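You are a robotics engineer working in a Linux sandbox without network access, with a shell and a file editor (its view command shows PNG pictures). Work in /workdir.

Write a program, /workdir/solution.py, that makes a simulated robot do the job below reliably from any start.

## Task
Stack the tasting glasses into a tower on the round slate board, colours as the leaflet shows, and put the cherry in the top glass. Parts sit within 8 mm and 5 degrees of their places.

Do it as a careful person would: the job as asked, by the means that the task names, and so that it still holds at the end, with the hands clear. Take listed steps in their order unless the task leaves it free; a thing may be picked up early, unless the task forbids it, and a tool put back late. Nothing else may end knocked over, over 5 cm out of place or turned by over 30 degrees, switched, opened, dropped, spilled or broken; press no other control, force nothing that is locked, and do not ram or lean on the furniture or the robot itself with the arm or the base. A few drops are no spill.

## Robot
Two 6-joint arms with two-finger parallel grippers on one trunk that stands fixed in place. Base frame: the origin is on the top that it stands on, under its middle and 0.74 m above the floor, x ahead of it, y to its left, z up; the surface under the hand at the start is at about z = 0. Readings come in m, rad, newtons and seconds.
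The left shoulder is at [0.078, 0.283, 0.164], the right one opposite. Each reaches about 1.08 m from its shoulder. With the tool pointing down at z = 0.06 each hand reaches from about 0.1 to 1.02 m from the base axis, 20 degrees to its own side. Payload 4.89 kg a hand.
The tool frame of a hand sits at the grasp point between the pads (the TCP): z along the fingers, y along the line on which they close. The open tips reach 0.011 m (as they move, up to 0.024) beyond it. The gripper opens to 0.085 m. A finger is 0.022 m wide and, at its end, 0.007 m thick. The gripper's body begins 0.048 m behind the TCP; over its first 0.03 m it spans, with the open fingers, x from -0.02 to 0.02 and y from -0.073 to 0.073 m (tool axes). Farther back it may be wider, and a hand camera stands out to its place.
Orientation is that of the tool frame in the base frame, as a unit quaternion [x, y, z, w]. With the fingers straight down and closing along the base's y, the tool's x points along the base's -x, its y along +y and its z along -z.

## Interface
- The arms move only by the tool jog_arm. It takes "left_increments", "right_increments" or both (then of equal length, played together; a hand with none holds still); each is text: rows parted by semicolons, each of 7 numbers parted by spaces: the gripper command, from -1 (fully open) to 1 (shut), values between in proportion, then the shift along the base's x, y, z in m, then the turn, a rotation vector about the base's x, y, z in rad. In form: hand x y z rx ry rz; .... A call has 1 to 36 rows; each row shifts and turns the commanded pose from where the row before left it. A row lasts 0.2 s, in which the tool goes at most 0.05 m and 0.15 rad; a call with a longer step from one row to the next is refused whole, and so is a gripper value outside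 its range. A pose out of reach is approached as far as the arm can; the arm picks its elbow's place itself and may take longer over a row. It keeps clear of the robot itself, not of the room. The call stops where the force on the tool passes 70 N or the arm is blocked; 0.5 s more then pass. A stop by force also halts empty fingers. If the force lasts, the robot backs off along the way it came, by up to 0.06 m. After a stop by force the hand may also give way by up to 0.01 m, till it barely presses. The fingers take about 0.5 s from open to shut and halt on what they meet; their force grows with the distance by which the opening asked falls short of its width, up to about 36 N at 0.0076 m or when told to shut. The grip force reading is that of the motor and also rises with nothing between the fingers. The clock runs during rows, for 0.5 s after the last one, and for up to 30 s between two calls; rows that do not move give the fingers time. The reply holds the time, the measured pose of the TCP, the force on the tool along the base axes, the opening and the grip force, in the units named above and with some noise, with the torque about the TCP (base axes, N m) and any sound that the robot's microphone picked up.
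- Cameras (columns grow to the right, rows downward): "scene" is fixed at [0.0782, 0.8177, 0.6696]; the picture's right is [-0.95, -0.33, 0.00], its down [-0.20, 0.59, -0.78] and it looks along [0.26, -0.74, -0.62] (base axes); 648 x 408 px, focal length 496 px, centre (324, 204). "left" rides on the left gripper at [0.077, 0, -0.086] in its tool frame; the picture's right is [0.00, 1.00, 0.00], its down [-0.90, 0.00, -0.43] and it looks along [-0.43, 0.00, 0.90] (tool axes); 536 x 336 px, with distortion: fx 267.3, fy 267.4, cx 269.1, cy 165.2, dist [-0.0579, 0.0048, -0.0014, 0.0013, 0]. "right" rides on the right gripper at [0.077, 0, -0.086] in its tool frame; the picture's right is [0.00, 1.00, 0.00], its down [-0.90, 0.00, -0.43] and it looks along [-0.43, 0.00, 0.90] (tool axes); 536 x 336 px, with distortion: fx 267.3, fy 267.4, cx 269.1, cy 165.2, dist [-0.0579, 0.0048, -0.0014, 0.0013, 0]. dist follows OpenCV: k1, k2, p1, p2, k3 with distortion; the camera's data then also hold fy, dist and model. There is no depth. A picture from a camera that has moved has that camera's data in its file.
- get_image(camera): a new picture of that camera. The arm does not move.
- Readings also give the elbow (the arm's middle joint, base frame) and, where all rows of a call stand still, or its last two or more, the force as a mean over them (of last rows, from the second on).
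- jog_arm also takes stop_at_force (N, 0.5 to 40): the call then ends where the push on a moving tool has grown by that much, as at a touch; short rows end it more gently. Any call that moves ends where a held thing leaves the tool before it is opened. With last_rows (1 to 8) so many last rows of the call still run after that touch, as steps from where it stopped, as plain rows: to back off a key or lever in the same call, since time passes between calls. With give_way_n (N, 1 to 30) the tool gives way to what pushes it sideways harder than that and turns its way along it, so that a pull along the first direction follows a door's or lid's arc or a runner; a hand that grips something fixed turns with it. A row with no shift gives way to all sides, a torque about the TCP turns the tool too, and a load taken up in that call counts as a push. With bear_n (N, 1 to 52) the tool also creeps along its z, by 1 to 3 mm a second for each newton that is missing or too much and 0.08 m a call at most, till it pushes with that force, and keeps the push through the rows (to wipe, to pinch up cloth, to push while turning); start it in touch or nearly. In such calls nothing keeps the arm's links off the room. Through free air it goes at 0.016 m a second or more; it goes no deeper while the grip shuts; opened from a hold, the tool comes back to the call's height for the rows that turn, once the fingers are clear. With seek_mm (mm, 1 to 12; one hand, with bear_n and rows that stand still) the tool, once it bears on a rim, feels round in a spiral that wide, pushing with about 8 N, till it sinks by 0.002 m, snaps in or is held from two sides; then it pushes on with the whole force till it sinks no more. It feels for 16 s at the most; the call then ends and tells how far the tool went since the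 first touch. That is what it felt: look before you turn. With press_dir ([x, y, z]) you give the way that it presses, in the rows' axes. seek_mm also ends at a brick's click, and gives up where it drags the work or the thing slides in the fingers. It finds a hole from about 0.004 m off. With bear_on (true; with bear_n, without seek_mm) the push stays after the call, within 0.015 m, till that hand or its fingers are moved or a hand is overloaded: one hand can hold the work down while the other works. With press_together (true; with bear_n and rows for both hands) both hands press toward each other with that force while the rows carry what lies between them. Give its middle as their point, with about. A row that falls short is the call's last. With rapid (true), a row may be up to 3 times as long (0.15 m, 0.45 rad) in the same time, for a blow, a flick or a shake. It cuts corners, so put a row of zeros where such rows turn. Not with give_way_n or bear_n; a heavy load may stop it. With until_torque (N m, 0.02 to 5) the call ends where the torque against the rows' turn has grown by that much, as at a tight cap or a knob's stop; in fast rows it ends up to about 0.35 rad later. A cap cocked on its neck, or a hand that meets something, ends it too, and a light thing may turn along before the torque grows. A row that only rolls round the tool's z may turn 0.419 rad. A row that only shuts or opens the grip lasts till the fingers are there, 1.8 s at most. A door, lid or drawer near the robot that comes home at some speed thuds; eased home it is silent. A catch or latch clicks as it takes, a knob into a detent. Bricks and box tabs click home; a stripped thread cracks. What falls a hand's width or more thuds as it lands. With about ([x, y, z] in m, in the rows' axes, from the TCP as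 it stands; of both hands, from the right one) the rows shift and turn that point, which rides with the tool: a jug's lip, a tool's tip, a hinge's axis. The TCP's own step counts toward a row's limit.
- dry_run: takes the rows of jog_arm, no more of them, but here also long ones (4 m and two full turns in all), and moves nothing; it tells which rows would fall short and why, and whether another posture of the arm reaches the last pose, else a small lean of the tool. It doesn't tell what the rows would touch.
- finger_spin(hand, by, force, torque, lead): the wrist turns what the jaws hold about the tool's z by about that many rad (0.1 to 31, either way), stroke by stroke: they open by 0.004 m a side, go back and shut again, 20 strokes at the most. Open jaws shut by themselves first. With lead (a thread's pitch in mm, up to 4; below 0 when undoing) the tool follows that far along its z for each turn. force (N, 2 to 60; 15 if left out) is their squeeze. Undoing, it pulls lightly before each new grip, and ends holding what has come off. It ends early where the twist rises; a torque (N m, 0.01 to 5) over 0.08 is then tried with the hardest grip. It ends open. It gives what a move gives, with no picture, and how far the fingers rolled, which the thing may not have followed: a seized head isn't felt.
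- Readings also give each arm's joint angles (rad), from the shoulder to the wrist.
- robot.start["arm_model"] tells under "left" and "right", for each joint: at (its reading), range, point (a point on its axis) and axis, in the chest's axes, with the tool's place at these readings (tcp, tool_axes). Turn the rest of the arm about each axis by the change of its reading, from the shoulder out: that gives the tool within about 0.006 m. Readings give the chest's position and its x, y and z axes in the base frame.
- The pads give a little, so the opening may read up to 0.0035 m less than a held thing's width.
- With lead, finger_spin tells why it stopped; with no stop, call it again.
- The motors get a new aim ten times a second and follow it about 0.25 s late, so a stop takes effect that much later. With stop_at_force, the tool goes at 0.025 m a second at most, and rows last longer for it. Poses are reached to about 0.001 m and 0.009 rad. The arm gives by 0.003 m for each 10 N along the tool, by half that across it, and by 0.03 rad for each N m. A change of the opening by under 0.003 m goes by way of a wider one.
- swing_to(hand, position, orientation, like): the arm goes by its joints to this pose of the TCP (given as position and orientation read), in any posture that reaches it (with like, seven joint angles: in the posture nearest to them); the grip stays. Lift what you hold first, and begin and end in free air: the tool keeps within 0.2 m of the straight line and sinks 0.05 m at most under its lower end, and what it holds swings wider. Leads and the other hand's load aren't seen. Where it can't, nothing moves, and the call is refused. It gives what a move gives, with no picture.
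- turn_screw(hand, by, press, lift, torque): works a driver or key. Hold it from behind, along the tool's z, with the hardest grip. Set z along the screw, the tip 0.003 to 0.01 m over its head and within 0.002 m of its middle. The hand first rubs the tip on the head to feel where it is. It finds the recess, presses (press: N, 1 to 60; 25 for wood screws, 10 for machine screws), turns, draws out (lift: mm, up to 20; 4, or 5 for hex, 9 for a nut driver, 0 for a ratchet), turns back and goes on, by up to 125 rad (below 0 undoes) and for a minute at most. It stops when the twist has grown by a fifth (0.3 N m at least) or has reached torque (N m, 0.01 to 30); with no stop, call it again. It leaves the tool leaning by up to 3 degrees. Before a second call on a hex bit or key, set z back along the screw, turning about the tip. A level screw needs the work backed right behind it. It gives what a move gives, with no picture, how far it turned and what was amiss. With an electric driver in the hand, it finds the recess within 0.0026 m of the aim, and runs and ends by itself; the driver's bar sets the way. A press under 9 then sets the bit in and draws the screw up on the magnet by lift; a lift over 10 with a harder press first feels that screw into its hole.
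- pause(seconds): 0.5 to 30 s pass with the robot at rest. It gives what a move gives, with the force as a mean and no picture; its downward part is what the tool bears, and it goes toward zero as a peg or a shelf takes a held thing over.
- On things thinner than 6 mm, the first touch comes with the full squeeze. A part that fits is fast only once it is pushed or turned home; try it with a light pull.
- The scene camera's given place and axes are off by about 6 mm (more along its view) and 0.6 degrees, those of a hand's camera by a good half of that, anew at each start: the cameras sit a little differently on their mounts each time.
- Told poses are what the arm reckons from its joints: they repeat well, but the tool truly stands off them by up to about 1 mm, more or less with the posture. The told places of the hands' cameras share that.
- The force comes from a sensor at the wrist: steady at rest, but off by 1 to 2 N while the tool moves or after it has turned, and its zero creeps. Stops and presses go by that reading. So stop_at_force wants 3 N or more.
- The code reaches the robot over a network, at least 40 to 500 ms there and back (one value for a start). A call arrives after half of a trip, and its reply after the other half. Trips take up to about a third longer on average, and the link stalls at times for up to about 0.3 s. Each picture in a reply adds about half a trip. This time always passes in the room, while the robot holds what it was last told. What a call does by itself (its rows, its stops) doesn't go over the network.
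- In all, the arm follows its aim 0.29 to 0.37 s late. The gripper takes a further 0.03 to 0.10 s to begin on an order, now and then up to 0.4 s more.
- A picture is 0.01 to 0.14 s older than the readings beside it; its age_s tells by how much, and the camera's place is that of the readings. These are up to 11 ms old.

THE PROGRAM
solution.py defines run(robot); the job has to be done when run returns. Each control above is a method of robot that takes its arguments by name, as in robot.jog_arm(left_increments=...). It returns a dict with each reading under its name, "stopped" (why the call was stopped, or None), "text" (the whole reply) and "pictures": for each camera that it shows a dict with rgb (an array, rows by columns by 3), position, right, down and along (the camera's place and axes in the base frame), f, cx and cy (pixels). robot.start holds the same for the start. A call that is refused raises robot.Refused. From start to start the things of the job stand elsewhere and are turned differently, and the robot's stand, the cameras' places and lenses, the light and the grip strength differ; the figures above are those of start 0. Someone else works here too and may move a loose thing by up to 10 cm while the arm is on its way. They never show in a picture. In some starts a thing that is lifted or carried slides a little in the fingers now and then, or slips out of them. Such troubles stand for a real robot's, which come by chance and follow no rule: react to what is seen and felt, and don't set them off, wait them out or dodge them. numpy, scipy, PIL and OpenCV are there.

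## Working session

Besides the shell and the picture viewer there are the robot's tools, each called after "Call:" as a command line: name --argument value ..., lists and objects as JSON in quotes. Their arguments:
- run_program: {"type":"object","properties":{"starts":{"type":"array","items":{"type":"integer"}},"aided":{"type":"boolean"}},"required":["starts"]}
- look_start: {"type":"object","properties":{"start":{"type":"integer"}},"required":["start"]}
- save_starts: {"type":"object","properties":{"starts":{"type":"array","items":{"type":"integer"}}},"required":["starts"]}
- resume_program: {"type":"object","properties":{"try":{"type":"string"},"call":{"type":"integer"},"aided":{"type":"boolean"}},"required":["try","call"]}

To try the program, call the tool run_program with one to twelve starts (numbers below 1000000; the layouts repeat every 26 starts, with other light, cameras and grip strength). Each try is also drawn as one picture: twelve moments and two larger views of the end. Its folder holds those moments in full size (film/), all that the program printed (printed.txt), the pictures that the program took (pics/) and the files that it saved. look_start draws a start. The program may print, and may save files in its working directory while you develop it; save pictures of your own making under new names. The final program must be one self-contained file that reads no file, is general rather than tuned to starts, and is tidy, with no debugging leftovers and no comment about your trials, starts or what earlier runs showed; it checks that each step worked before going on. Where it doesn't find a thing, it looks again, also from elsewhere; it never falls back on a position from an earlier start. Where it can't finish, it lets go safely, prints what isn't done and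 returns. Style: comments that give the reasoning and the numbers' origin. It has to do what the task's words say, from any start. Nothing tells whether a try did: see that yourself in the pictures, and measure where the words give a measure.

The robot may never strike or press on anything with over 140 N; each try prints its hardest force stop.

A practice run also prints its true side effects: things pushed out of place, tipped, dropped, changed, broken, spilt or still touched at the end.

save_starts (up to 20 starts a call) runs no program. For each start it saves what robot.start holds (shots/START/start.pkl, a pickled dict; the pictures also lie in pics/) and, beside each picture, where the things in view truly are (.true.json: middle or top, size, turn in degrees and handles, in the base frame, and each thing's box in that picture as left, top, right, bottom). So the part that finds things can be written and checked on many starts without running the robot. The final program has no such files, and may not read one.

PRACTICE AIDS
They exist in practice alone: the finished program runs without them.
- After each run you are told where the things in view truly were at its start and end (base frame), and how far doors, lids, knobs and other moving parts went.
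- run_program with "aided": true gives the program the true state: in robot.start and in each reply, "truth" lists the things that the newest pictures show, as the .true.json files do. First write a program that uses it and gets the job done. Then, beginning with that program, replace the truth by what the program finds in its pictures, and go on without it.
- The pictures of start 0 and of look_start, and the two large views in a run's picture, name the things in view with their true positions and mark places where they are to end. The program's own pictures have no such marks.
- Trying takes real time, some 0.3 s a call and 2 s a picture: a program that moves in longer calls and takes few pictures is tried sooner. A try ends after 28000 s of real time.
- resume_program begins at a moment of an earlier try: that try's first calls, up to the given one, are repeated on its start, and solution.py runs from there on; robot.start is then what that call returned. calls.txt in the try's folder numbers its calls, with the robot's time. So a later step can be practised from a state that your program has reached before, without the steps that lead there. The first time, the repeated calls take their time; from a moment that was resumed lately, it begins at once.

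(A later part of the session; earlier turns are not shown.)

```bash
                self.check_target(*self.hands.see_load(arm), target, check_tower)
            return arm, self.hands.set_down(arm, put, target)
        finally:
            self.focus = arm.pose[:3]

    def check_target(self, view, held, target, check_tower):
        self.table.things.append(held)      # so that it isn't taken for something new
        try:
            found = find_things([view], self.table, target.middle, 0.07) if target.middle[2] < 0.06 else []
            if any(thing.distance(target.middle) < RIM_RADIUS + 0.003 for thing in found):
                raise Trouble("something stands where the glass is to go")
            if check_tower and self.tower_disturbed(view):
                raise Trouble("the board or the tower has changed")
        finally:
            self.table.things.remove(held)

    def clear_away(self, thing):
        """Stand a thing upright on a free spot. Where the hand can't turn a glass that far in
        one go, it is first laid down where there is room."""
        axes = [UP] if thing.axis[2] > 0.9 else [UP, level(0.0)] if thing.axis[2] > -0.9 else [level(0.0)]
        targets = [target for axis in axes for target in self.hands.free_spots(thing, thing.middle, axis)]
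        if self.shift(thing, targets) is None:
            raise Trouble(f"no hand can take the {thing.colour} {thing.kind}")
        self.look_again(self.focus, 0.15)

    def place_glass(self, glass, index, check_tower):
        place = self.table.board.places()[index]
        done = self.shift(glass, [Thing("glass", place)], check_tower)
        if done is None:    # no arm reaches both, so it goes by way of the table
            return self.clear_away(glass)
        arm, placed = done
        seen, there = self.standing_at([self.eyes.snap(arm)], index)
        if not there:
            raise Trouble(f"the {placed.colour} glass does not stand where it was put")
        placed.middle = seen.middle
        if apart(seen.middle, place) > WELL_PLACED:
            raise Trouble(f"the {placed.colour} glass stands off its place")
        self.built[index] = placed

    def place_cherry(self, cherry):
        top = self.built[9].middle
        done = self.shift(cherry, [Thing("cherry", top + UP * (GLASS_HEIGHT + CHERRY_HEIGHT) / 2)])
        if done is None:
            return self.clear_away(cherry)
        self.table.things.remove(done[1])
        self.cherry_in = self.sees_cherry_in_top()
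        if not self.cherry_in:
            raise Trouble("the cherry does not show in the top glass")

    def find(self, kind, colour):
        """The loose things of a kind; if none is known, the whole table is searched, twice if need be."""
        for _ in range(2):
            if not self.loose(kind, colour):
                self.look_again()
        if not self.loose(kind, colour):
            raise GiveUp(f"no {colour} {kind} was found")
        return self.loose(kind, colour)

    def step(self, check_tower):
        """Do the next thing that the leaflet asks for. True once all is done and checked."""
        places = self.table.board.places()
        empty = next((free for step in STEPS if (free := [i for i in step if i not in self.built])), None)
        if empty is None:
            if self.cherry_in:
                self.focus = self.table.board.middle
                return self.inspect_tower()
            self.place_cherry(self.find("cherry", "red")[0])
            return False
        glasses = self.find("glass", self.colours[empty[0]])
        # Whatever has come to be within the tower's space goes first, from the top down.
        strays = [thing for thing in self.loose() if thing.kind != "dish" and thing.distance(places).min() < 0.032]
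        if strays:
            glasses = [max(strays, key=lambda thing: thing.middle[2])]
        upright = [glass for glass in glasses
                   if glass.kind == "glass" and glass.axis[2] > 0.9 and glass.colour == self.colours[empty[0]]]
        if not upright:
            self.clear_away(glasses[0])
            return False
        # Each glass goes to the place on its side of the board; the arm that is out goes first.
        pairs = zip(*linear_sum_assignment(apart(np.array([g.middle for g in upright])[:, None], places[empty])))
        busy = min(self.mover.arms, key=lambda arm: apart(arm.pose, self.table.board.middle))
        glass, index = min(((upright[g], empty[p]) for g, p in pairs), key=lambda pair: apart(pair[0].middle, busy.base))
        self.place_glass(glass, index, check_tower)
        return False

    def free_hands(self):
        """Get both hands empty and up out of the things."""
        for arm in self.mover.arms:
            if arm.load is None and arm.width > arm.asked + 0.002:
                self.mover.set_fingers(arm, min(arm.width + 0.014, FULLY_OPEN))
            if arm.pose[2] < TRAVEL_HEIGHT - 0.002:
                self.mover.go_along(arm, [at_height(arm.pose, TRAVEL_HEIGHT)], LIFTING)
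            if arm.load is not None:
                self.hands.put_aside(arm)

    def recover(self):
        """After trouble: see how things stand where it happened, and farther off if a part is gone."""
        self.free_hands()
        if apart(self.focus, self.table.board.middle) < BOARD_RADIUS + 0.1:
            self.inspect_tower()
            if 9 in self.built and not self.cherry_in and not self.loose("cherry"):
                self.cherry_in = self.sees_cherry_in_top()
        self.look_again(self.focus, 0.2)
        if self.missing():
            self.look_again()

    def build(self):
        for arm in self.mover.arms:
            self.mover.follow(arm, [at_height(arm.pose, max(arm.pose[2], PARK_HEIGHT))])
        self.get_bearings()
        self.read_leaflet()
        if self.missing():
            self.look_again()
        self.focus, troubles, shaken = self.table.board.middle, 0, False
        for _ in range(4 * MOST_TROUBLES):
            try:
                if shaken:
                    self.recover()
                # Right after a thorough look, a glance on the way is not to overrule it.
                check_tower, shaken = not shaken, False
                if self.step(check_tower):
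                    return
            except Trouble as trouble:
                print(f"Looking again: {trouble}")
                troubles, shaken = troubles + 1, True
                if troubles == MOST_TROUBLES:
                    break
        raise GiveUp("too much went wrong")

    def withdraw(self):
        try:
            self.free_hands()
            for arm in sorted(self.mover.arms, key=lambda arm: apart(arm.pose, arm.base), reverse=True):
                self.mover.go(arm, self.mover.rests(arm)[0])
        except Trouble as trouble:
            print(f"The hands could not be drawn right back: {trouble}")


def run(robot):
    job = Job(robot)
    try:
        job.build()
        print("The tower stands, with the cherry in the top glass.")
    except (GiveUp, Trouble) as reason:
        print(f"Not done: {reason}. {len(job.built)} of 10 glasses are in place, and the cherry is "
              f"{'' if job.cherry_in else 'not seen '}in the top glass.")
    job.withdraw()
E
python3 - <<'E'
import re
s=open('/workdir/src/10_model.py').read().replace("import least_squares","import least_squares, linear_sum_assignment"); open('/workdir/src/10_model.py','w').write(s)
s=open('/workdir/src/20_arm.py').read().replace("BRISK, CAREFUL, SLOW, CREEP = 0.045, 0.03, 0.012, 0.001","BRISK, CAREFUL, LIFTING, SLOW, FEELING, CREEP = 0.045, 0.03, 0.02, 0.012, 0.005, 0.001"); open('/workdir/src/20_arm.py','w').write(s)
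s=open('/workdir/src/30_vision.py').read().replace("def blur(","SURE = 0.45     # true outlines agree with the edges by 0.6 to 0.9, chance ones by under 0.4\n\n\ndef blur(").replace("thing.score > 0.45:","thing.score > SURE:"); open('/workdir/src/30_vision.py','w').write(s)
E
cat > dev/hook_log.py <<'E'


# ---- dev logging ----
import pickle as _pk, time as _tm, contextlib as _cl, traceback as _tb
np.set_printoptions(suppress=True, linewidth=200, precision=4)
def _d(t): return f"{t.kind}/{t.colour} {t.middle.round(4)} ax{t.axis.round(2)} s{getattr(t,'score',0):.2f} n{getattr(t,'seen',0):.1f}"
def _wrap(cls,name,after):
    f=getattr(cls,name) if isinstance(cls,type) else cls[name]
    def g(*a,**k):
        r=f(*a,**k); after(r,*a,**k); return r
    setattr(cls,name,g) if isinstance(cls,type) else cls.__setitem__(name,g)
class _R:
    def __init__(s,r): s.r=r; s.start=r.start; s.Refused=r.Refused; s.n=0; s.t=0
    def __getattr__(s,k):
        def f(**kw):
            s.n+=1; r=getattr(s.r,k)(**kw); s.t=r.get('time',s.t); s.last=r
            ex=[l[:160] for l in r['text'].split('\n') if 'sound' in l or 'out of reach' in l or 'short' in l or 'heard' in l]
            if (r['stopped'] and 'as was asked' not in r['stopped']) or ex: print('  STOP',s.n,k,s.t,(r['stopped'] or '')[:80],ex)
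            if k=='get_image':
                r['arms']={a.name:(a.pose,a.width,a.load is not None) for a in _J.mover.arms}
                _pk.dump(r,open(f'p{s.n:03d}.pkl','wb'))
            return r
        return f
_wrap(globals(),'find_things',lambda r,*a,**k:[print('  found',_J.robot.n,_d(t)) for t in r])
_wrap(Eyes,'survey',lambda r,s,*a,**k:print('survey',len(r),a,'call',_J.robot.n,'t',_J.robot.t))
def _cal(r,s):
    T=s.table; print('bearings',T.board.middle,np.degrees(T.board.turn).round(1),T.leaflet.foot,round(T.leaflet.score,2),np.round(T.sides,3),[(a.mount*1000).round(1) for a in s.mover.arms])
    _pk.dump(({a.name:a.mount for a in s.mover.arms},(*T.board.middle[:2],T.board.turn),(*T.leaflet.foot[:2],T.leaflet.turn)),open('cal.pk','wb'))
_wrap(Job,'get_bearings',_cal)
_wrap(globals(),'calibrate',lambda r,v,*a:print('calibrate',len(v),r is not None))
_wrap(globals(),'least_squares',lambda r,*a,**k:print(' resid',np.percentile(abs(r.fun),90).round(5)))
_wrap(globals(),'read_colours',lambda r,*a:print('colours',r))
_wrap(Hands,'reach',lambda r,s,t,ts:print('reach',_J.robot.n,_J.robot.t,_d(t),r and (r[0].name,r[1][3:].round(2),r[2].round(3))))
_wrap(Hands,'refit',lambda r,s,v,t,*a:print('  refit',_J.robot.n,round(r*1000,1)))
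_wrap(Hands,'see_load',lambda r,s,a:print('  load',_J.robot.n,_d(a.load),round(getattr(r[1],'score',0),2),a.width))
_wrap(Body,'set_fingers',lambda r,s,a,o,*k:print('  fingers',o,a.width,a.pose,a.force))
_wrap(Job,'standing_at',lambda r,s,v,i,reach=0:reach or print('  stand',_J.robot.n,i,_d(r[0]),'off',round(1000*apart(r[0].middle,s.table.board.places()[i]),1)))
_wrap(Evidence,'standing',lambda r,s,kind,p,reach,upright=True,z=None:kind!='glass' and z is not None and print('  fit',_J.robot.n,_d(r),round(1000*apart(r.middle,p),1)))
_init=Job.__init__
def _i(s,r):
    global _J; _J=s; _init(s,r)
Job.__init__=_i
_run=run
def run(robot):
    with open('log.txt','w',buffering=1) as f,_cl.redirect_stdout(f):
        try: _run(_R(robot))
        except Exception: print(_tb.format_exc()); raise
        print('cpu',_tm.process_time())
E
cat > dev/build.sh <<'E'
#!/bin/bash
# usage: dev/build.sh [hook ...]   (no hook = final program)
cd /workdir; cat src/*.py > solution.py; for h in "$@"; do cat dev/hook_$h.py >> solution.py; done; python3 -c "exec(open('solution.py').read())" && wc -l solution.py
E
chmod +x dev/build.sh; dev/build.sh log
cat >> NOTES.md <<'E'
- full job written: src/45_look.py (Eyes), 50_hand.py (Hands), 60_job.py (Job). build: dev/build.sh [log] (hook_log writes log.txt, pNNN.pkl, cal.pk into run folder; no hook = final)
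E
cat > dev/t_leaf.py <<'E'
exec(open('dev/off.py').read())
ims=[]
for d in sorted(glob.glob('runs/008_*')):
    A,T=setup(d)
    for f in glob.glob(d+'/*leaflet.pkl'):
        v=view(f,A); print(read_colours(v,T.leaflet))
        g=grid(np.linspace(0,1,297),np.linspace(0,1,420)); im=sample(v.picture['rgb'],v.project(T.leaflet.point(g[:,1],g[:,0]))).reshape(297,420,3).copy()
        for a,b in STEP_ICONS: cv2.rectangle(im,(int((a-.012)*420),int((b-.025)*297)),(int((a+.012)*420),int((b+.025)*297)),(255,255,0),1)
        ims.append(im)
sheet(ims,'my/a.jpg',3)
E
python3 dev/t_leaf.py
```

```text
1791 solution.py
None
None
None
None
None
None
```

View /workdir/my/a.jpg

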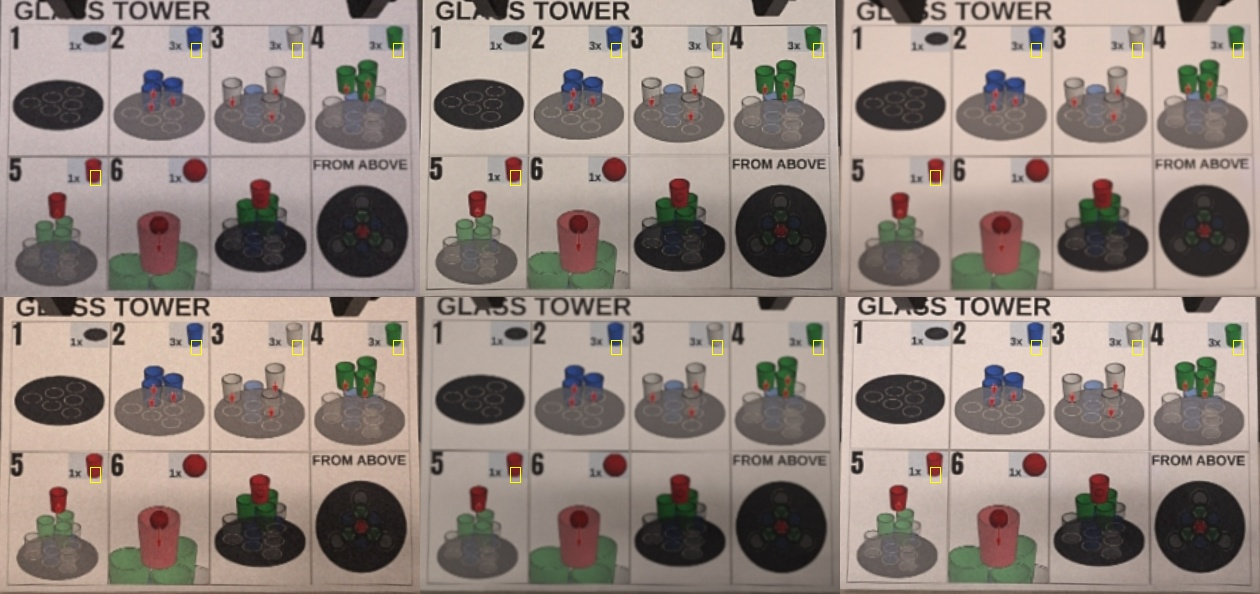

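```bash
cd /workdir && wc -l src/* && cat dev/build.sh && cat dev/hook_log.py
```

```text
  158 src/10_model.py
  304 src/20_arm.py
  496 src/30_vision.py
  135 src/40_plan.py
  117 src/45_look.py
  231 src/50_hand.py
  302 src/60_job.py
 1743 total
#!/bin/bash
# usage: dev/build.sh [hook ...]   (no hook = final program)
cd /workdir; cat src/*.py > solution.py; for h in "$@"; do cat dev/hook_$h.py >> solution.py; done; python3 -c "exec(open('solution.py').read())" && wc -l solution.py


# ---- dev logging ----
import pickle as _pk, time as _tm, contextlib as _cl, traceback as _tb
np.set_printoptions(suppress=True, linewidth=200, precision=4)
def _d(t): return f"{t.kind}/{t.colour} {t.middle.round(4)} ax{t.axis.round(2)} s{getattr(t,'score',0):.2f} n{getattr(t,'seen',0):.1f}"
def _wrap(cls,name,after):
    f=getattr(cls,name) if isinstance(cls,type) else cls[name]
    def g(*a,**k):
        r=f(*a,**k); after(r,*a,**k); return r
    setattr(cls,name,g) if isinstance(cls,type) else cls.__setitem__(name,g)
class _R:
    def __init__(s,r): s.r=r; s.start=r.start; s.Refused=r.Refused; s.n=0; s.t=0
    def __getattr__(s,k):
        def f(**kw):
            s.n+=1; r=getattr(s.r,k)(**kw); s.t=r.get('time',s.t); s.last=r
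            ex=[l[:160] for l in r['text'].split('\n') if 'sound' in l or 'out of reach' in l or 'short' in l or 'heard' in l]
            if (r['stopped'] and 'as was asked' not in r['stopped']) or ex: print('  STOP',s.n,k,s.t,(r['stopped'] or '')[:80],ex)
            if k=='get_image':
                r['arms']={a.name:(a.pose,a.width,a.load is not None) for a in _J.mover.arms}
                _pk.dump(r,open(f'p{s.n:03d}.pkl','wb'))
            return r
        return f
_wrap(globals(),'find_things',lambda r,*a,**k:[print('  found',_J.robot.n,_d(t)) for t in r])
_wrap(Eyes,'survey',lambda r,s,*a,**k:print('survey',len(r),a,'call',_J.robot.n,'t',_J.robot.t))
def _cal(r,s):
    T=s.table; print('bearings',T.board.middle,np.degrees(T.board.turn).round(1),T.leaflet.foot,round(T.leaflet.score,2),np.round(T.sides,3),[(a.mount*1000).round(1) for a in s.mover.arms])
    _pk.dump(({a.name:a.mount for a in s.mover.arms},(*T.board.middle[:2],T.board.turn),(*T.leaflet.foot[:2],T.leaflet.turn)),open('cal.pk','wb'))
_wrap(Job,'get_bearings',_cal)
_wrap(globals(),'calibrate',lambda r,v,*a:print('calibrate',len(v),r is not None))
_wrap(globals(),'least_squares',lambda r,*a,**k:print(' resid',np.percentile(abs(r.fun),90).round(5)))
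_wrap(globals(),'read_colours',lambda r,*a:print('colours',r))
_wrap(Hands,'reach',lambda r,s,t,ts:print('reach',_J.robot.n,_J.robot.t,_d(t),r and (r[0].name,r[1][3:].round(2),r[2].round(3))))
_wrap(Hands,'refit',lambda r,s,v,t,*a:print('  refit',_J.robot.n,round(r*1000,1)))
_wrap(Hands,'see_load',lambda r,s,a:print('  load',_J.robot.n,_d(a.load),round(getattr(r[1],'score',0),2),a.width))
_wrap(Body,'set_fingers',lambda r,s,a,o,*k:print('  fingers',o,a.width,a.pose,a.force))
_wrap(Job,'standing_at',lambda r,s,v,i,reach=0:reach or print('  stand',_J.robot.n,i,_d(r[0]),'off',round(1000*apart(r[0].middle,s.table.board.places()[i]),1)))
_wrap(Evidence,'standing',lambda r,s,kind,p,reach,upright=True,z=None:kind!='glass' and z is not None and print('  fit',_J.robot.n,_d(r),round(1000*apart(r.middle,p),1)))
_init=Job.__init__
def _i(s,r):
    global _J; _J=s; _init(s,r)
Job.__init__=_i
_run=run
def run(robot):
    with open('log.txt','w',buffering=1) as f,_cl.redirect_stdout(f):
        try: _run(_R(robot))
        except Exception: print(_tb.format_exc()); raise
        print('cpu',_tm.process_time())
```

```bash
cd /workdir && cat src/10_model.py src/20_arm.py
```

```text
import itertools

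import cv2
import numpy as np
from scipy import ndimage
from scipy.optimize import least_squares, linear_sum_assignment
from scipy.spatial.transform import Rotation

UP = np.array([0.0, 0.0, 1.0])

# ---------------------------------------------------------------------------
# The things of the job (metres; sizes as measured on the things themselves)
# ---------------------------------------------------------------------------

GLASS_HEIGHT, RIM_RADIUS, FOOT_RADIUS, WALL = 0.060, 0.026, 0.021, 0.0023
TAPER = np.arctan2(RIM_RADIUS - FOOT_RADIUS, GLASS_HEIGHT)    # also the rise of a lying glass's axis
LYING_HEIGHT = (RIM_RADIUS + FOOT_RADIUS) / 2 * np.cos(TAPER)    # of its middle
GLASS_FLOOR = 0.009     # thickness of its base
BOARD_RADIUS, BOARD_TOP = 0.117, 0.009
RING_RADIUS, RING_PITCH = 0.024, 0.062    # the six white rings on the slate
CHERRY_RADIUS, CHERRY_HEIGHT = 0.0115, 0.020
LEAFLET_WIDTH, LEAFLET_DEPTH, LEAFLET_TOP = 0.420, 0.193, 0.265
STEP_ICONS = np.array([[0.468, 0.17], [0.708, 0.17], [0.948, 0.17], [0.228, 0.6]])    # shares of the page
TABLE_X, TABLE_Y = (-0.09, 0.73), (-0.85, 0.85)    # the table's side edges are looked for within TABLE_Y
COLOURS = ("blue", "clear", "green", "red")

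# Every round thing is a cut cone: radius at the foot, radius at the top, height.
SHAPES = {
    "glass": (FOOT_RADIUS, RIM_RADIUS, GLASS_HEIGHT),
    "cherry": (CHERRY_RADIUS, CHERRY_RADIUS, CHERRY_HEIGHT),
    "dish": (0.030, 0.043, 0.013),
    "board": (BOARD_RADIUS, BOARD_RADIUS, BOARD_TOP),
}


def unit(v):
    return v / np.maximum(np.linalg.norm(v, axis=-1, keepdims=True), 1e-12)


def wrap(angle):
    return (angle + np.pi) % (2 * np.pi) - np.pi


def level(angle):
    """The horizontal unit vector(s) with this bearing."""
    angle = np.asarray(angle, float)
    return np.stack([np.cos(angle), np.sin(angle), np.zeros_like(angle)], -1)


def bearing(v):
    return np.arctan2(v[..., 1], v[..., 0])


def apart(a, b):
    """Distance as seen from above."""
    return np.linalg.norm(np.asarray(a)[..., :2] - np.asarray(b)[..., :2], axis=-1)


class Thing:
    """A round thing. Its axis runs from the foot to the mouth."""

    def __init__(self, kind, middle, axis=UP, colour=None):
        self.kind, self.colour = kind, colour
        self.middle, self.axis = np.array(middle, float), np.array(axis, float)

    def distance(self, points):
        """How far points are from its surface; negative inside."""
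        foot, top, height = SHAPES[self.kind]
        offset = points - self.middle
        along = offset @ self.axis
        across = np.sqrt(np.maximum((offset ** 2).sum(-1) - along ** 2, 0))
        side = across - (foot + (top - foot) * np.clip(along / height + 0.5, 0, 1))
        end = np.abs(along) - height / 2
        outside = np.hypot(np.maximum(side, 0), np.maximum(end, 0))
        return outside + np.minimum(np.maximum(side, end), 0)

    def corners(self):
        """Points round both ends; their hull is the thing."""
        foot, top, height = SHAPES[self.kind]
        first = unit(np.cross(self.axis, np.eye(3)[np.abs(self.axis).argmin()]))
        ring = level(np.arange(24) * np.pi / 12) @ [first, np.cross(self.axis, first), self.axis]
        return self.middle + np.vstack([top * ring + self.axis * height / 2, foot * ring - self.axis * height / 2])


class Board(Thing):
    """The slate. `turn` is the bearing of one corner ring from its middle."""

    def __init__(self, x, y, turn):
        super().__init__("board", [x, y, BOARD_TOP / 2])
        self.turn = turn

    def places(self):
        """The middles of the ten glasses, in the leaflet's order: the three inner
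        rings, the three corners, the three hollows between them, the top."""
        corners = level(self.turn + np.arange(3) * 2 * np.pi / 3) * RING_PITCH / np.sqrt(3)
        tier = UP * GLASS_HEIGHT
        offsets = np.vstack([-corners, 2 * corners, corners + tier, 2 * tier])
        return self.middle + UP * (BOARD_TOP + GLASS_HEIGHT) / 2 + offsets

    def rings(self):
        return self.places()[:6] - UP * GLASS_HEIGHT / 2


class Leaflet:
    """An A3 sheet that leans back on a stand. `foot` is the middle of its lower
    edge and `turn` the bearing in which it leans away from the reader."""

    LENGTH, SLOPE = 0.297, np.radians(62)

    def __init__(self, x, y, turn):
        self.foot, self.turn = np.array([x, y, 0.0]), turn
        self.back, self.right = level(turn), level(turn - np.pi / 2)
        self.rise = self.back * np.cos(self.SLOPE) + UP * np.sin(self.SLOPE)

    def point(self, across, down):
        """The point at these shares of the page, counted from its top left corner."""
        across, down = np.asarray(across, float)[..., None], np.asarray(down, float)[..., None]
        return (self.foot + self.right * (across - 0.5) * LEAFLET_WIDTH
                + self.rise * (1 - down) * self.LENGTH)

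    def corners(self):
        """Points along the edges of sheet and stand."""
        run = np.linspace(0, 1, 9)
        return np.vstack([self.point(run, 0 * run), self.point(run, 0 * run + 1),
                          self.point(run, 0 * run + 1) + self.back * LEAFLET_DEPTH])

    def distance(self, points):
        offset = points - self.foot
        depth = offset @ self.back
        profile = np.max([offset @ np.cross(self.right, self.rise), -depth,
                          depth - LEAFLET_DEPTH, offset[..., 2] - LEAFLET_TOP], axis=0)
        side = np.abs(offset @ self.right) - LEAFLET_WIDTH / 2
        outside = np.hypot(np.maximum(profile, 0), np.maximum(side, 0))
        return outside + np.minimum(np.maximum(profile, side), 0)


class Table:
    """What is known of the things on the table."""

    def __init__(self):
        self.board = None
        self.leaflet = None
        self.things = []
        self.sides = TABLE_Y    # its right and left edge

    def solids(self):
        return [s for s in (self.board, self.leaflet, *self.things) if s is not None]

    def holds(self, places, inset):
        """Whether places are on the table top, this far in from its edges."""
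        x, y = places[..., 0], places[..., 1]
        return (np.minimum(x - TABLE_X[0], TABLE_X[1] - x) > inset) & (np.minimum(y - self.sides[0], self.sides[1] - y) > inset)

    def ground(self, places):
        """The height of what a loose thing would rest on there."""
        return np.where(apart(places, self.board.middle) < BOARD_RADIUS, BOARD_TOP, 0.0)


# ---------------------------------------------------------------------------
# The robot's body
#
# A pose of a hand is [x, y, z, yaw, tilt]; the fingers always close along a
# horizontal line. At tilt 0 they point down and the camera looks toward the
# bearing `yaw`. A positive tilt swings the finger tips toward that bearing,
# which puts the camera on the low side.
# ---------------------------------------------------------------------------

FULLY_OPEN = 0.085
LONGEST_SLIDE = 0.028   # a gripped rim has this much pad below it
CAMERA_IN_TOOL, CAMERA_PITCH = np.array([0.077, 0.0, -0.086]), 0.446   # from the data sheet
WALL_X = 0.76      # the table ends at x = 0.73, with a wall behind it


def tool_axes(poses):
    """The tool's x, y and z axes as the columns of a matrix, for one or many poses."""
    poses = np.asarray(poses, float)
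    ahead, tilt = level(poses[..., 3]), poses[..., 4, None]
    return np.stack([-ahead * np.cos(tilt) - UP * np.sin(tilt),
                     level(poses[..., 3] + np.pi / 2),
                     ahead * np.sin(tilt) - UP * np.cos(tilt)], -1)


def pose_at(point, yaw, tilt=0.0):
    return np.array([*point, yaw, tilt], float)


def shifted(pose, shift):
    moved = np.array(pose, float)
    moved[..., :3] += shift
    return moved


def at_height(pose, z):
    moved = np.array(pose, float)
    moved[..., 2] = z
    return moved


def tip_reach(opening):
    """How far the finger tips stand beyond the TCP; the linkage pushes them out as it shuts."""
    return np.interp(opening, [0.0, 0.025, 0.05, 0.07, FULLY_OPEN], [0.024, 0.0238, 0.021, 0.0165, 0.011])


class Balls:
    """A solid as a cluster of balls. Centres are (..., ball, 3); `margins` is the
    room that each ball is to keep from everything else."""

    def __init__(self, centres, radii, margins):
        self.centres, self.radii, self.margins = centres, radii, margins

    @classmethod
    def rod(cls, a, b, radius, count, margin=0.012):
        a, b = np.broadcast_arrays(np.asarray(a, float), np.asarray(b, float))
        centres = a[..., None, :] + (b - a)[..., None, :] * np.linspace(0, 1, count)[:, None]
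        return cls(centres, np.full(count, radius), np.full(count, margin))

    def __add__(self, other):
        return type(self)(np.concatenate([self.centres, other.centres], -2),
                          np.r_[self.radii, other.radii], np.r_[self.margins, other.margins])

    def carried(self, poses):
        """These balls, given in the tool's frame, at each of the poses."""
        centres = poses[:, None, :3] + self.centres @ tool_axes(poses).transpose(0, 2, 1)
        return Balls(centres, self.radii, self.margins)

    def distance(self, points):
        square = ((points ** 2).sum(-1)[..., None] + (self.centres ** 2).sum(-1)[..., None, :]
                  - 2 * points @ np.swapaxes(self.centres, -1, -2))
        return (np.sqrt(np.maximum(square, 0)) - self.radii).min(-1)

    def room(self, obstacle):
        """The least distance to the obstacle beyond the margins."""
        return (obstacle.distance(self.centres) - self.radii - self.margins).min(-1)


class Limb(Balls):
    """A part of an arm."""


def guarded(room):
    """Room between two limbs. The controller halts them 1 to 2.5 cm apart, so it counts for less."""
    return (room - 0.008) * 0.3


# The camera mast between the arms: foot, bracket, and the pole that leans backward.
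MAST = (Balls.rod([0, 0, 0.015], [0, 0, 0.04], 0.052, 2)
        + Balls.rod([0.05, 0, 0.1], [-0.09, 0, 0.1], 0.032, 6)
        + Balls.rod([0, 0, 0.1], [-0.16, 0, 0.78], 0.028, 20))


def hand_balls(opening):
    """Gripper, fingers and camera in the tool's frame (data sheet and side views of the hand)."""
    balls = (Balls.rod([0, 0, -0.14], [0, 0, -0.085], 0.041, 3, 0.006)
             + Balls.rod([0.045, 0, -0.125], [0.082, 0, -0.1], 0.036, 2, 0.008))
    tip = tip_reach(opening)
    for side in (-1, 1):
        pad, knuckle = side * opening / 2, side * (opening / 2 + 0.015)
        balls += Balls.rod([0, knuckle, tip - 0.048], [0, side * 0.058, -0.066], 0.02, 3, 0.003)
        for x in (-0.006, 0.006):
            balls += Balls.rod([x, pad + side * 0.007, tip - 0.012],
                               [x, pad + side * 0.007, tip - 0.034], 0.0075, 3, 0.002)
            balls += Balls.rod([x, pad + side * 0.0035, tip - 0.005], 0, 0.0055, 1, 0.002)
    return balls


class Arm:
    """One arm's shape and inverse kinematics, in the posture that it starts in:
    elbow up, the shoulder's offset toward the other arm, the wrist's link forward."""

    def __init__(self, name, start):
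        model = start["arm_model"][name]
        self.name, self.side = name, 1 if name == "left" else -1
        base, shoulder, _, elbow, forearm_end, corner, _ = np.array(model["point"])
        inward = -self.side * np.array(model["axis"][1])

        def length(v):
            return np.linalg.norm(v - inward * (v @ inward))

        self.base = base + start["chest position"]
        self.upper, self.fore = length(elbow - shoulder), length(forearm_end - elbow)
        self.offset = (corner - base) @ inward
        self.link = abs((model["tcp"] - corner) @ model["axis"][5])
        self.hand = np.linalg.norm(np.cross(model["tcp"] - corner, model["axis"][5]))
        self.limits = np.array(model["range"])[[0, 1, 3, 4, 5, 6]] + [0.08, -0.08]
        # Also keep off the stretched elbow and the straight wrist, where joints race.
        self.limits[2, 0], self.limits[4] = 0.3, [0.45, np.pi - 0.45]
        self.column = (Limb.rod(self.base * [1, 1, 0.1], self.base * [1, 1, 0.3], 0.078, 2)
                       + Limb.rod(self.base - 0.07 * UP, self.base + 0.02 * UP, 0.066, 3))
        self.asked = FULLY_OPEN     # the opening last asked of the fingers
        self.load = None            # what they hold, as a Thing in the tool's frame
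        self.mount = np.zeros(6)    # shift and turn of the camera off its told place
        self.read(start)

    def read(self, reply):
        self.rotation = Rotation.from_quat(reply[self.name + "_orientation"])
        _, y, z = self.rotation.as_matrix().T
        yaw = bearing(y) - np.pi / 2
        self.pose = pose_at(reply[self.name + "_position"], yaw, np.arctan2(z @ level(yaw), -z[2]))
        self.width = reply[self.name + "_width"]
        self.force = np.array(reply[self.name + "_wrist_force"])

    def heading(self, poses):
        """The bearing of the upright plane in which the arm folds."""
        wrist = poses[..., :3] - self.hand * tool_axes(poses)[..., 2]
        spread = np.maximum(apart(wrist, self.base), self.offset)
        return wrap(bearing(wrist - self.base) + self.side * np.arcsin(self.offset / spread))

    def unwound(self, poses):
        """The poses with their yaw counted from the middle of the last joint's range,
        so that going from one to another never crosses that joint's stop."""
        poses = np.array(poses, float)
        heading = self.heading(poses)
        poses[..., 3] = heading + wrap(poses[..., 3] - heading)
        return poses

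    def posture(self, poses):
        """For each pose: how far the joints are from their limits (a radian counts as
        0.15 m of room), and upper arm, forearm and wrist as balls."""
        axes = tool_axes(poses)
        x, z = axes[..., 0], axes[..., 2]
        wrist = poses[:, :3] - self.hand * z
        heading = self.heading(poses)
        ahead, inward = level(heading), level(heading - self.side * np.pi / 2)
        link = unit(self.side * np.cross(inward, z))
        corner = wrist - self.link * link
        out, up = ((corner - self.base) * ahead).sum(1), corner[:, 2] - self.base[2]
        bend = np.arccos(np.clip((out ** 2 + up ** 2 - self.upper ** 2 - self.fore ** 2)
                                 / (2 * self.upper * self.fore), -1, 1))
        lean = np.arctan2(out, up) - np.arctan2(self.fore * np.sin(bend), self.upper + self.fore * np.cos(bend))
        joints = np.stack([-self.side * heading, lean, bend,
                           lean + bend + np.arctan2(link[:, 2], (link * ahead).sum(1)),
                           np.arccos((inward * z).sum(1)),
                           np.arctan2((np.cross(link, x) * z).sum(1), -(link * x).sum(1))], 1)
        slack = 0.15 * np.minimum(joints - self.limits[:, 0], self.limits[:, 1] - joints).min(1)
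        slack = np.minimum(slack, apart(wrist, self.base) - self.offset - 0.04)   # nearer in, the first joint races
        elbow = self.base + self.upper * (ahead * np.sin(lean)[:, None] + UP * np.cos(lean)[:, None])
        forearm_end = corner - self.offset * inward
        # Radii of the tubes and joint housings, with a little for the gaps between balls.
        upper = (Balls.rod(self.base + 0.06 * inward, self.base + 0.155 * inward, 0.064, 3, 0.004)
                 + Balls.rod(self.base + 0.138 * inward, elbow + 0.138 * inward, 0.056, 9, 0.008)
                 + Balls.rod(elbow + 0.15 * inward, elbow + 0.02 * inward, 0.064, 4))
        fore = Balls.rod(elbow + 0.007 * inward, forearm_end, 0.046, 9)
        head = (Balls.rod(forearm_end - 0.012 * inward, corner - 0.045 * inward, 0.046, 3)
                + Balls.rod(corner - 0.02 * link, wrist - 0.04 * link, 0.046, 3)
                + Balls.rod(wrist - 0.02 * z, wrist + 0.07 * z, 0.046, 3))
        return slack, upper, fore, head

    def body(self, pose=None):
        """The whole moving arm at one pose, by default where it stands."""
        poses = np.array([self.pose if pose is None else pose])
        _, upper, fore, head = self.posture(poses)
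        balls = upper + fore + head + hand_balls(self.width).carried(poses)
        return Limb(balls.centres[0], balls.radii, balls.margins)

    def room(self, poses, obstacles, opening, load=None, alone=True):
        """The room left at each pose; negative where something is too near or out of reach.
        Without `alone`, only the obstacles count, not the arm itself, the table or the wall."""
        poses = np.atleast_2d(poses)
        slack, upper, fore, head = self.posture(poses)
        hand = hand_balls(opening).carried(poses)
        bare = fore + head + hand
        if load is not None and load.kind == "glass":
            # A glass is given room for sliding down as far as it can without falling out.
            hand += Balls.rod(load.middle - (0.012 + LONGEST_SLIDE) * load.axis, load.middle + 0.02 * load.axis,
                              RIM_RADIUS - 0.001, 5, 0.002).carried(poses)
        outer, whole = head + hand, upper + fore + head + hand
        rooms = [guarded(whole.room(o)) if isinstance(o, Limb) else whole.room(o) for o in obstacles]
        if alone:
            # The fingers, the only thin parts, may come right down to the table.
            above = (bare.centres[..., 2] - bare.radii - bare.margins * (bare.radii > 0.01)).min(1)
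            rooms += [slack, np.where(above > 0, 1, above - 0.002), hand.room(fore),
                      guarded(outer.room(self.column)), guarded(outer.room(upper)),
                      (WALL_X - whole.centres[..., 0] - whole.radii).min(1)]
        return np.min(rooms, axis=0)


# ---------------------------------------------------------------------------
# Moving
# ---------------------------------------------------------------------------

# Metres per row of 0.2 s; the controller takes 0.05 m and 0.15 rad at most.
BRISK, CAREFUL, LIFTING, SLOW, FEELING, CREEP = 0.045, 0.03, 0.02, 0.012, 0.005, 0.001
TURN_STEP = 0.135


def trace(waypoints, step):
    """Poses, one per row, along straight legs that each start and end softly."""
    poses = [np.array([waypoints[0]], float)]
    for a, b in zip(waypoints, waypoints[1:]):
        rows = max(np.linalg.norm(b[:3] - a[:3]) / step, np.linalg.norm(b[3:] - a[3:]) / TURN_STEP)
        if rows < 1e-6:
            continue
        speeds = np.r_[0.4, np.ones(int(np.ceil(max(rows - 0.8, 0)))), 0.4]
        poses.append(a + (b - a) * (np.cumsum(speeds) / speeds.sum())[:, None])
    return np.vstack(poses)


def rows_for(arm, poses):
    """The rows of jog_arm that lead from where the arm stands through the poses."""
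    rotations = Rotation.concatenate([arm.rotation, Rotation.from_matrix(tool_axes(poses))])
    turns = (rotations[1:] * rotations[:-1].inv()).as_rotvec()
    shifts = np.diff(np.vstack([arm.pose[:3], poses[:, :3]]), axis=0)
    return np.hstack([shifts, turns])


def increments(arm, rows):
    command = 1 - 2 * arm.asked / FULLY_OPEN
    return {arm.name + "_increments": ";".join(" ".join(f"{v:.6f}" for v in (command, *row)) for row in rows)}


class Trouble(Exception):
    """A step did not work out; the job looks again and tries anew."""


class Body:
    """Both arms, and the calls that move them."""

    def __init__(self, robot):
        self.robot = robot
        self.arms = [Arm("left", robot.start), Arm("right", robot.start)]
        # The fixed camera may stand within an arm's reach.
        self.fixtures = MAST + Balls.rod(robot.start["pictures"]["scene"]["position"], 0, 0.09, 1)

    def other(self, arm):
        return self.arms[1 - self.arms.index(arm)]

    def accepts(self, arm, waypoints):
        """Whether the controller would take the arm through these waypoints."""
        poses = trace(arm.unwound([arm.pose, *waypoints]), BRISK)
        corner = np.linalg.norm(poses[:, None, :3] - np.array(waypoints)[:, :3], axis=2).min(1) < 1e-6
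        keep = np.arange(len(poses)) % (len(poses) // 20 + 1) == 0
        keep |= corner & ~(np.roll(corner, 1) & np.roll(corner, -1))
        try:
            reply = self.robot.dry_run(**increments(arm, rows_for(arm, poses[keep])))
        except self.robot.Refused:
            return False
        return "short" not in reply["text"]

    def jog(self, arm, rows, **options):
        """Play rows, 36 to a call. Returns why the arm stopped early, or None."""
        for first in range(0, len(rows), 36):
            try:
                reply = self.robot.jog_arm(**increments(arm, rows[first:first + 36]), **options)
            except self.robot.Refused as refusal:
                raise Trouble(f"a move was refused: {refusal}") from refusal
            for each in self.arms:
                each.read(reply)
            if reply["stopped"]:
                return reply["stopped"]
        return None

    def follow(self, arm, waypoints, step=BRISK, **options):
        poses = trace(arm.unwound([arm.pose, *waypoints]), step)
        # The last pose twice: the arm lags 0.3 s and has to be at rest for a picture.
        return self.jog(arm, rows_for(arm, np.vstack([poses[1:], poses[-1:]])), **options)

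    def set_fingers(self, arm, opening, rows=1):
        """Bring the fingers to an opening, in several stages if it is to be gentle."""
        for arm.asked in np.linspace(arm.asked, opening, rows + 1)[1:]:
            self.jog(arm, np.zeros((1, 6)))
```

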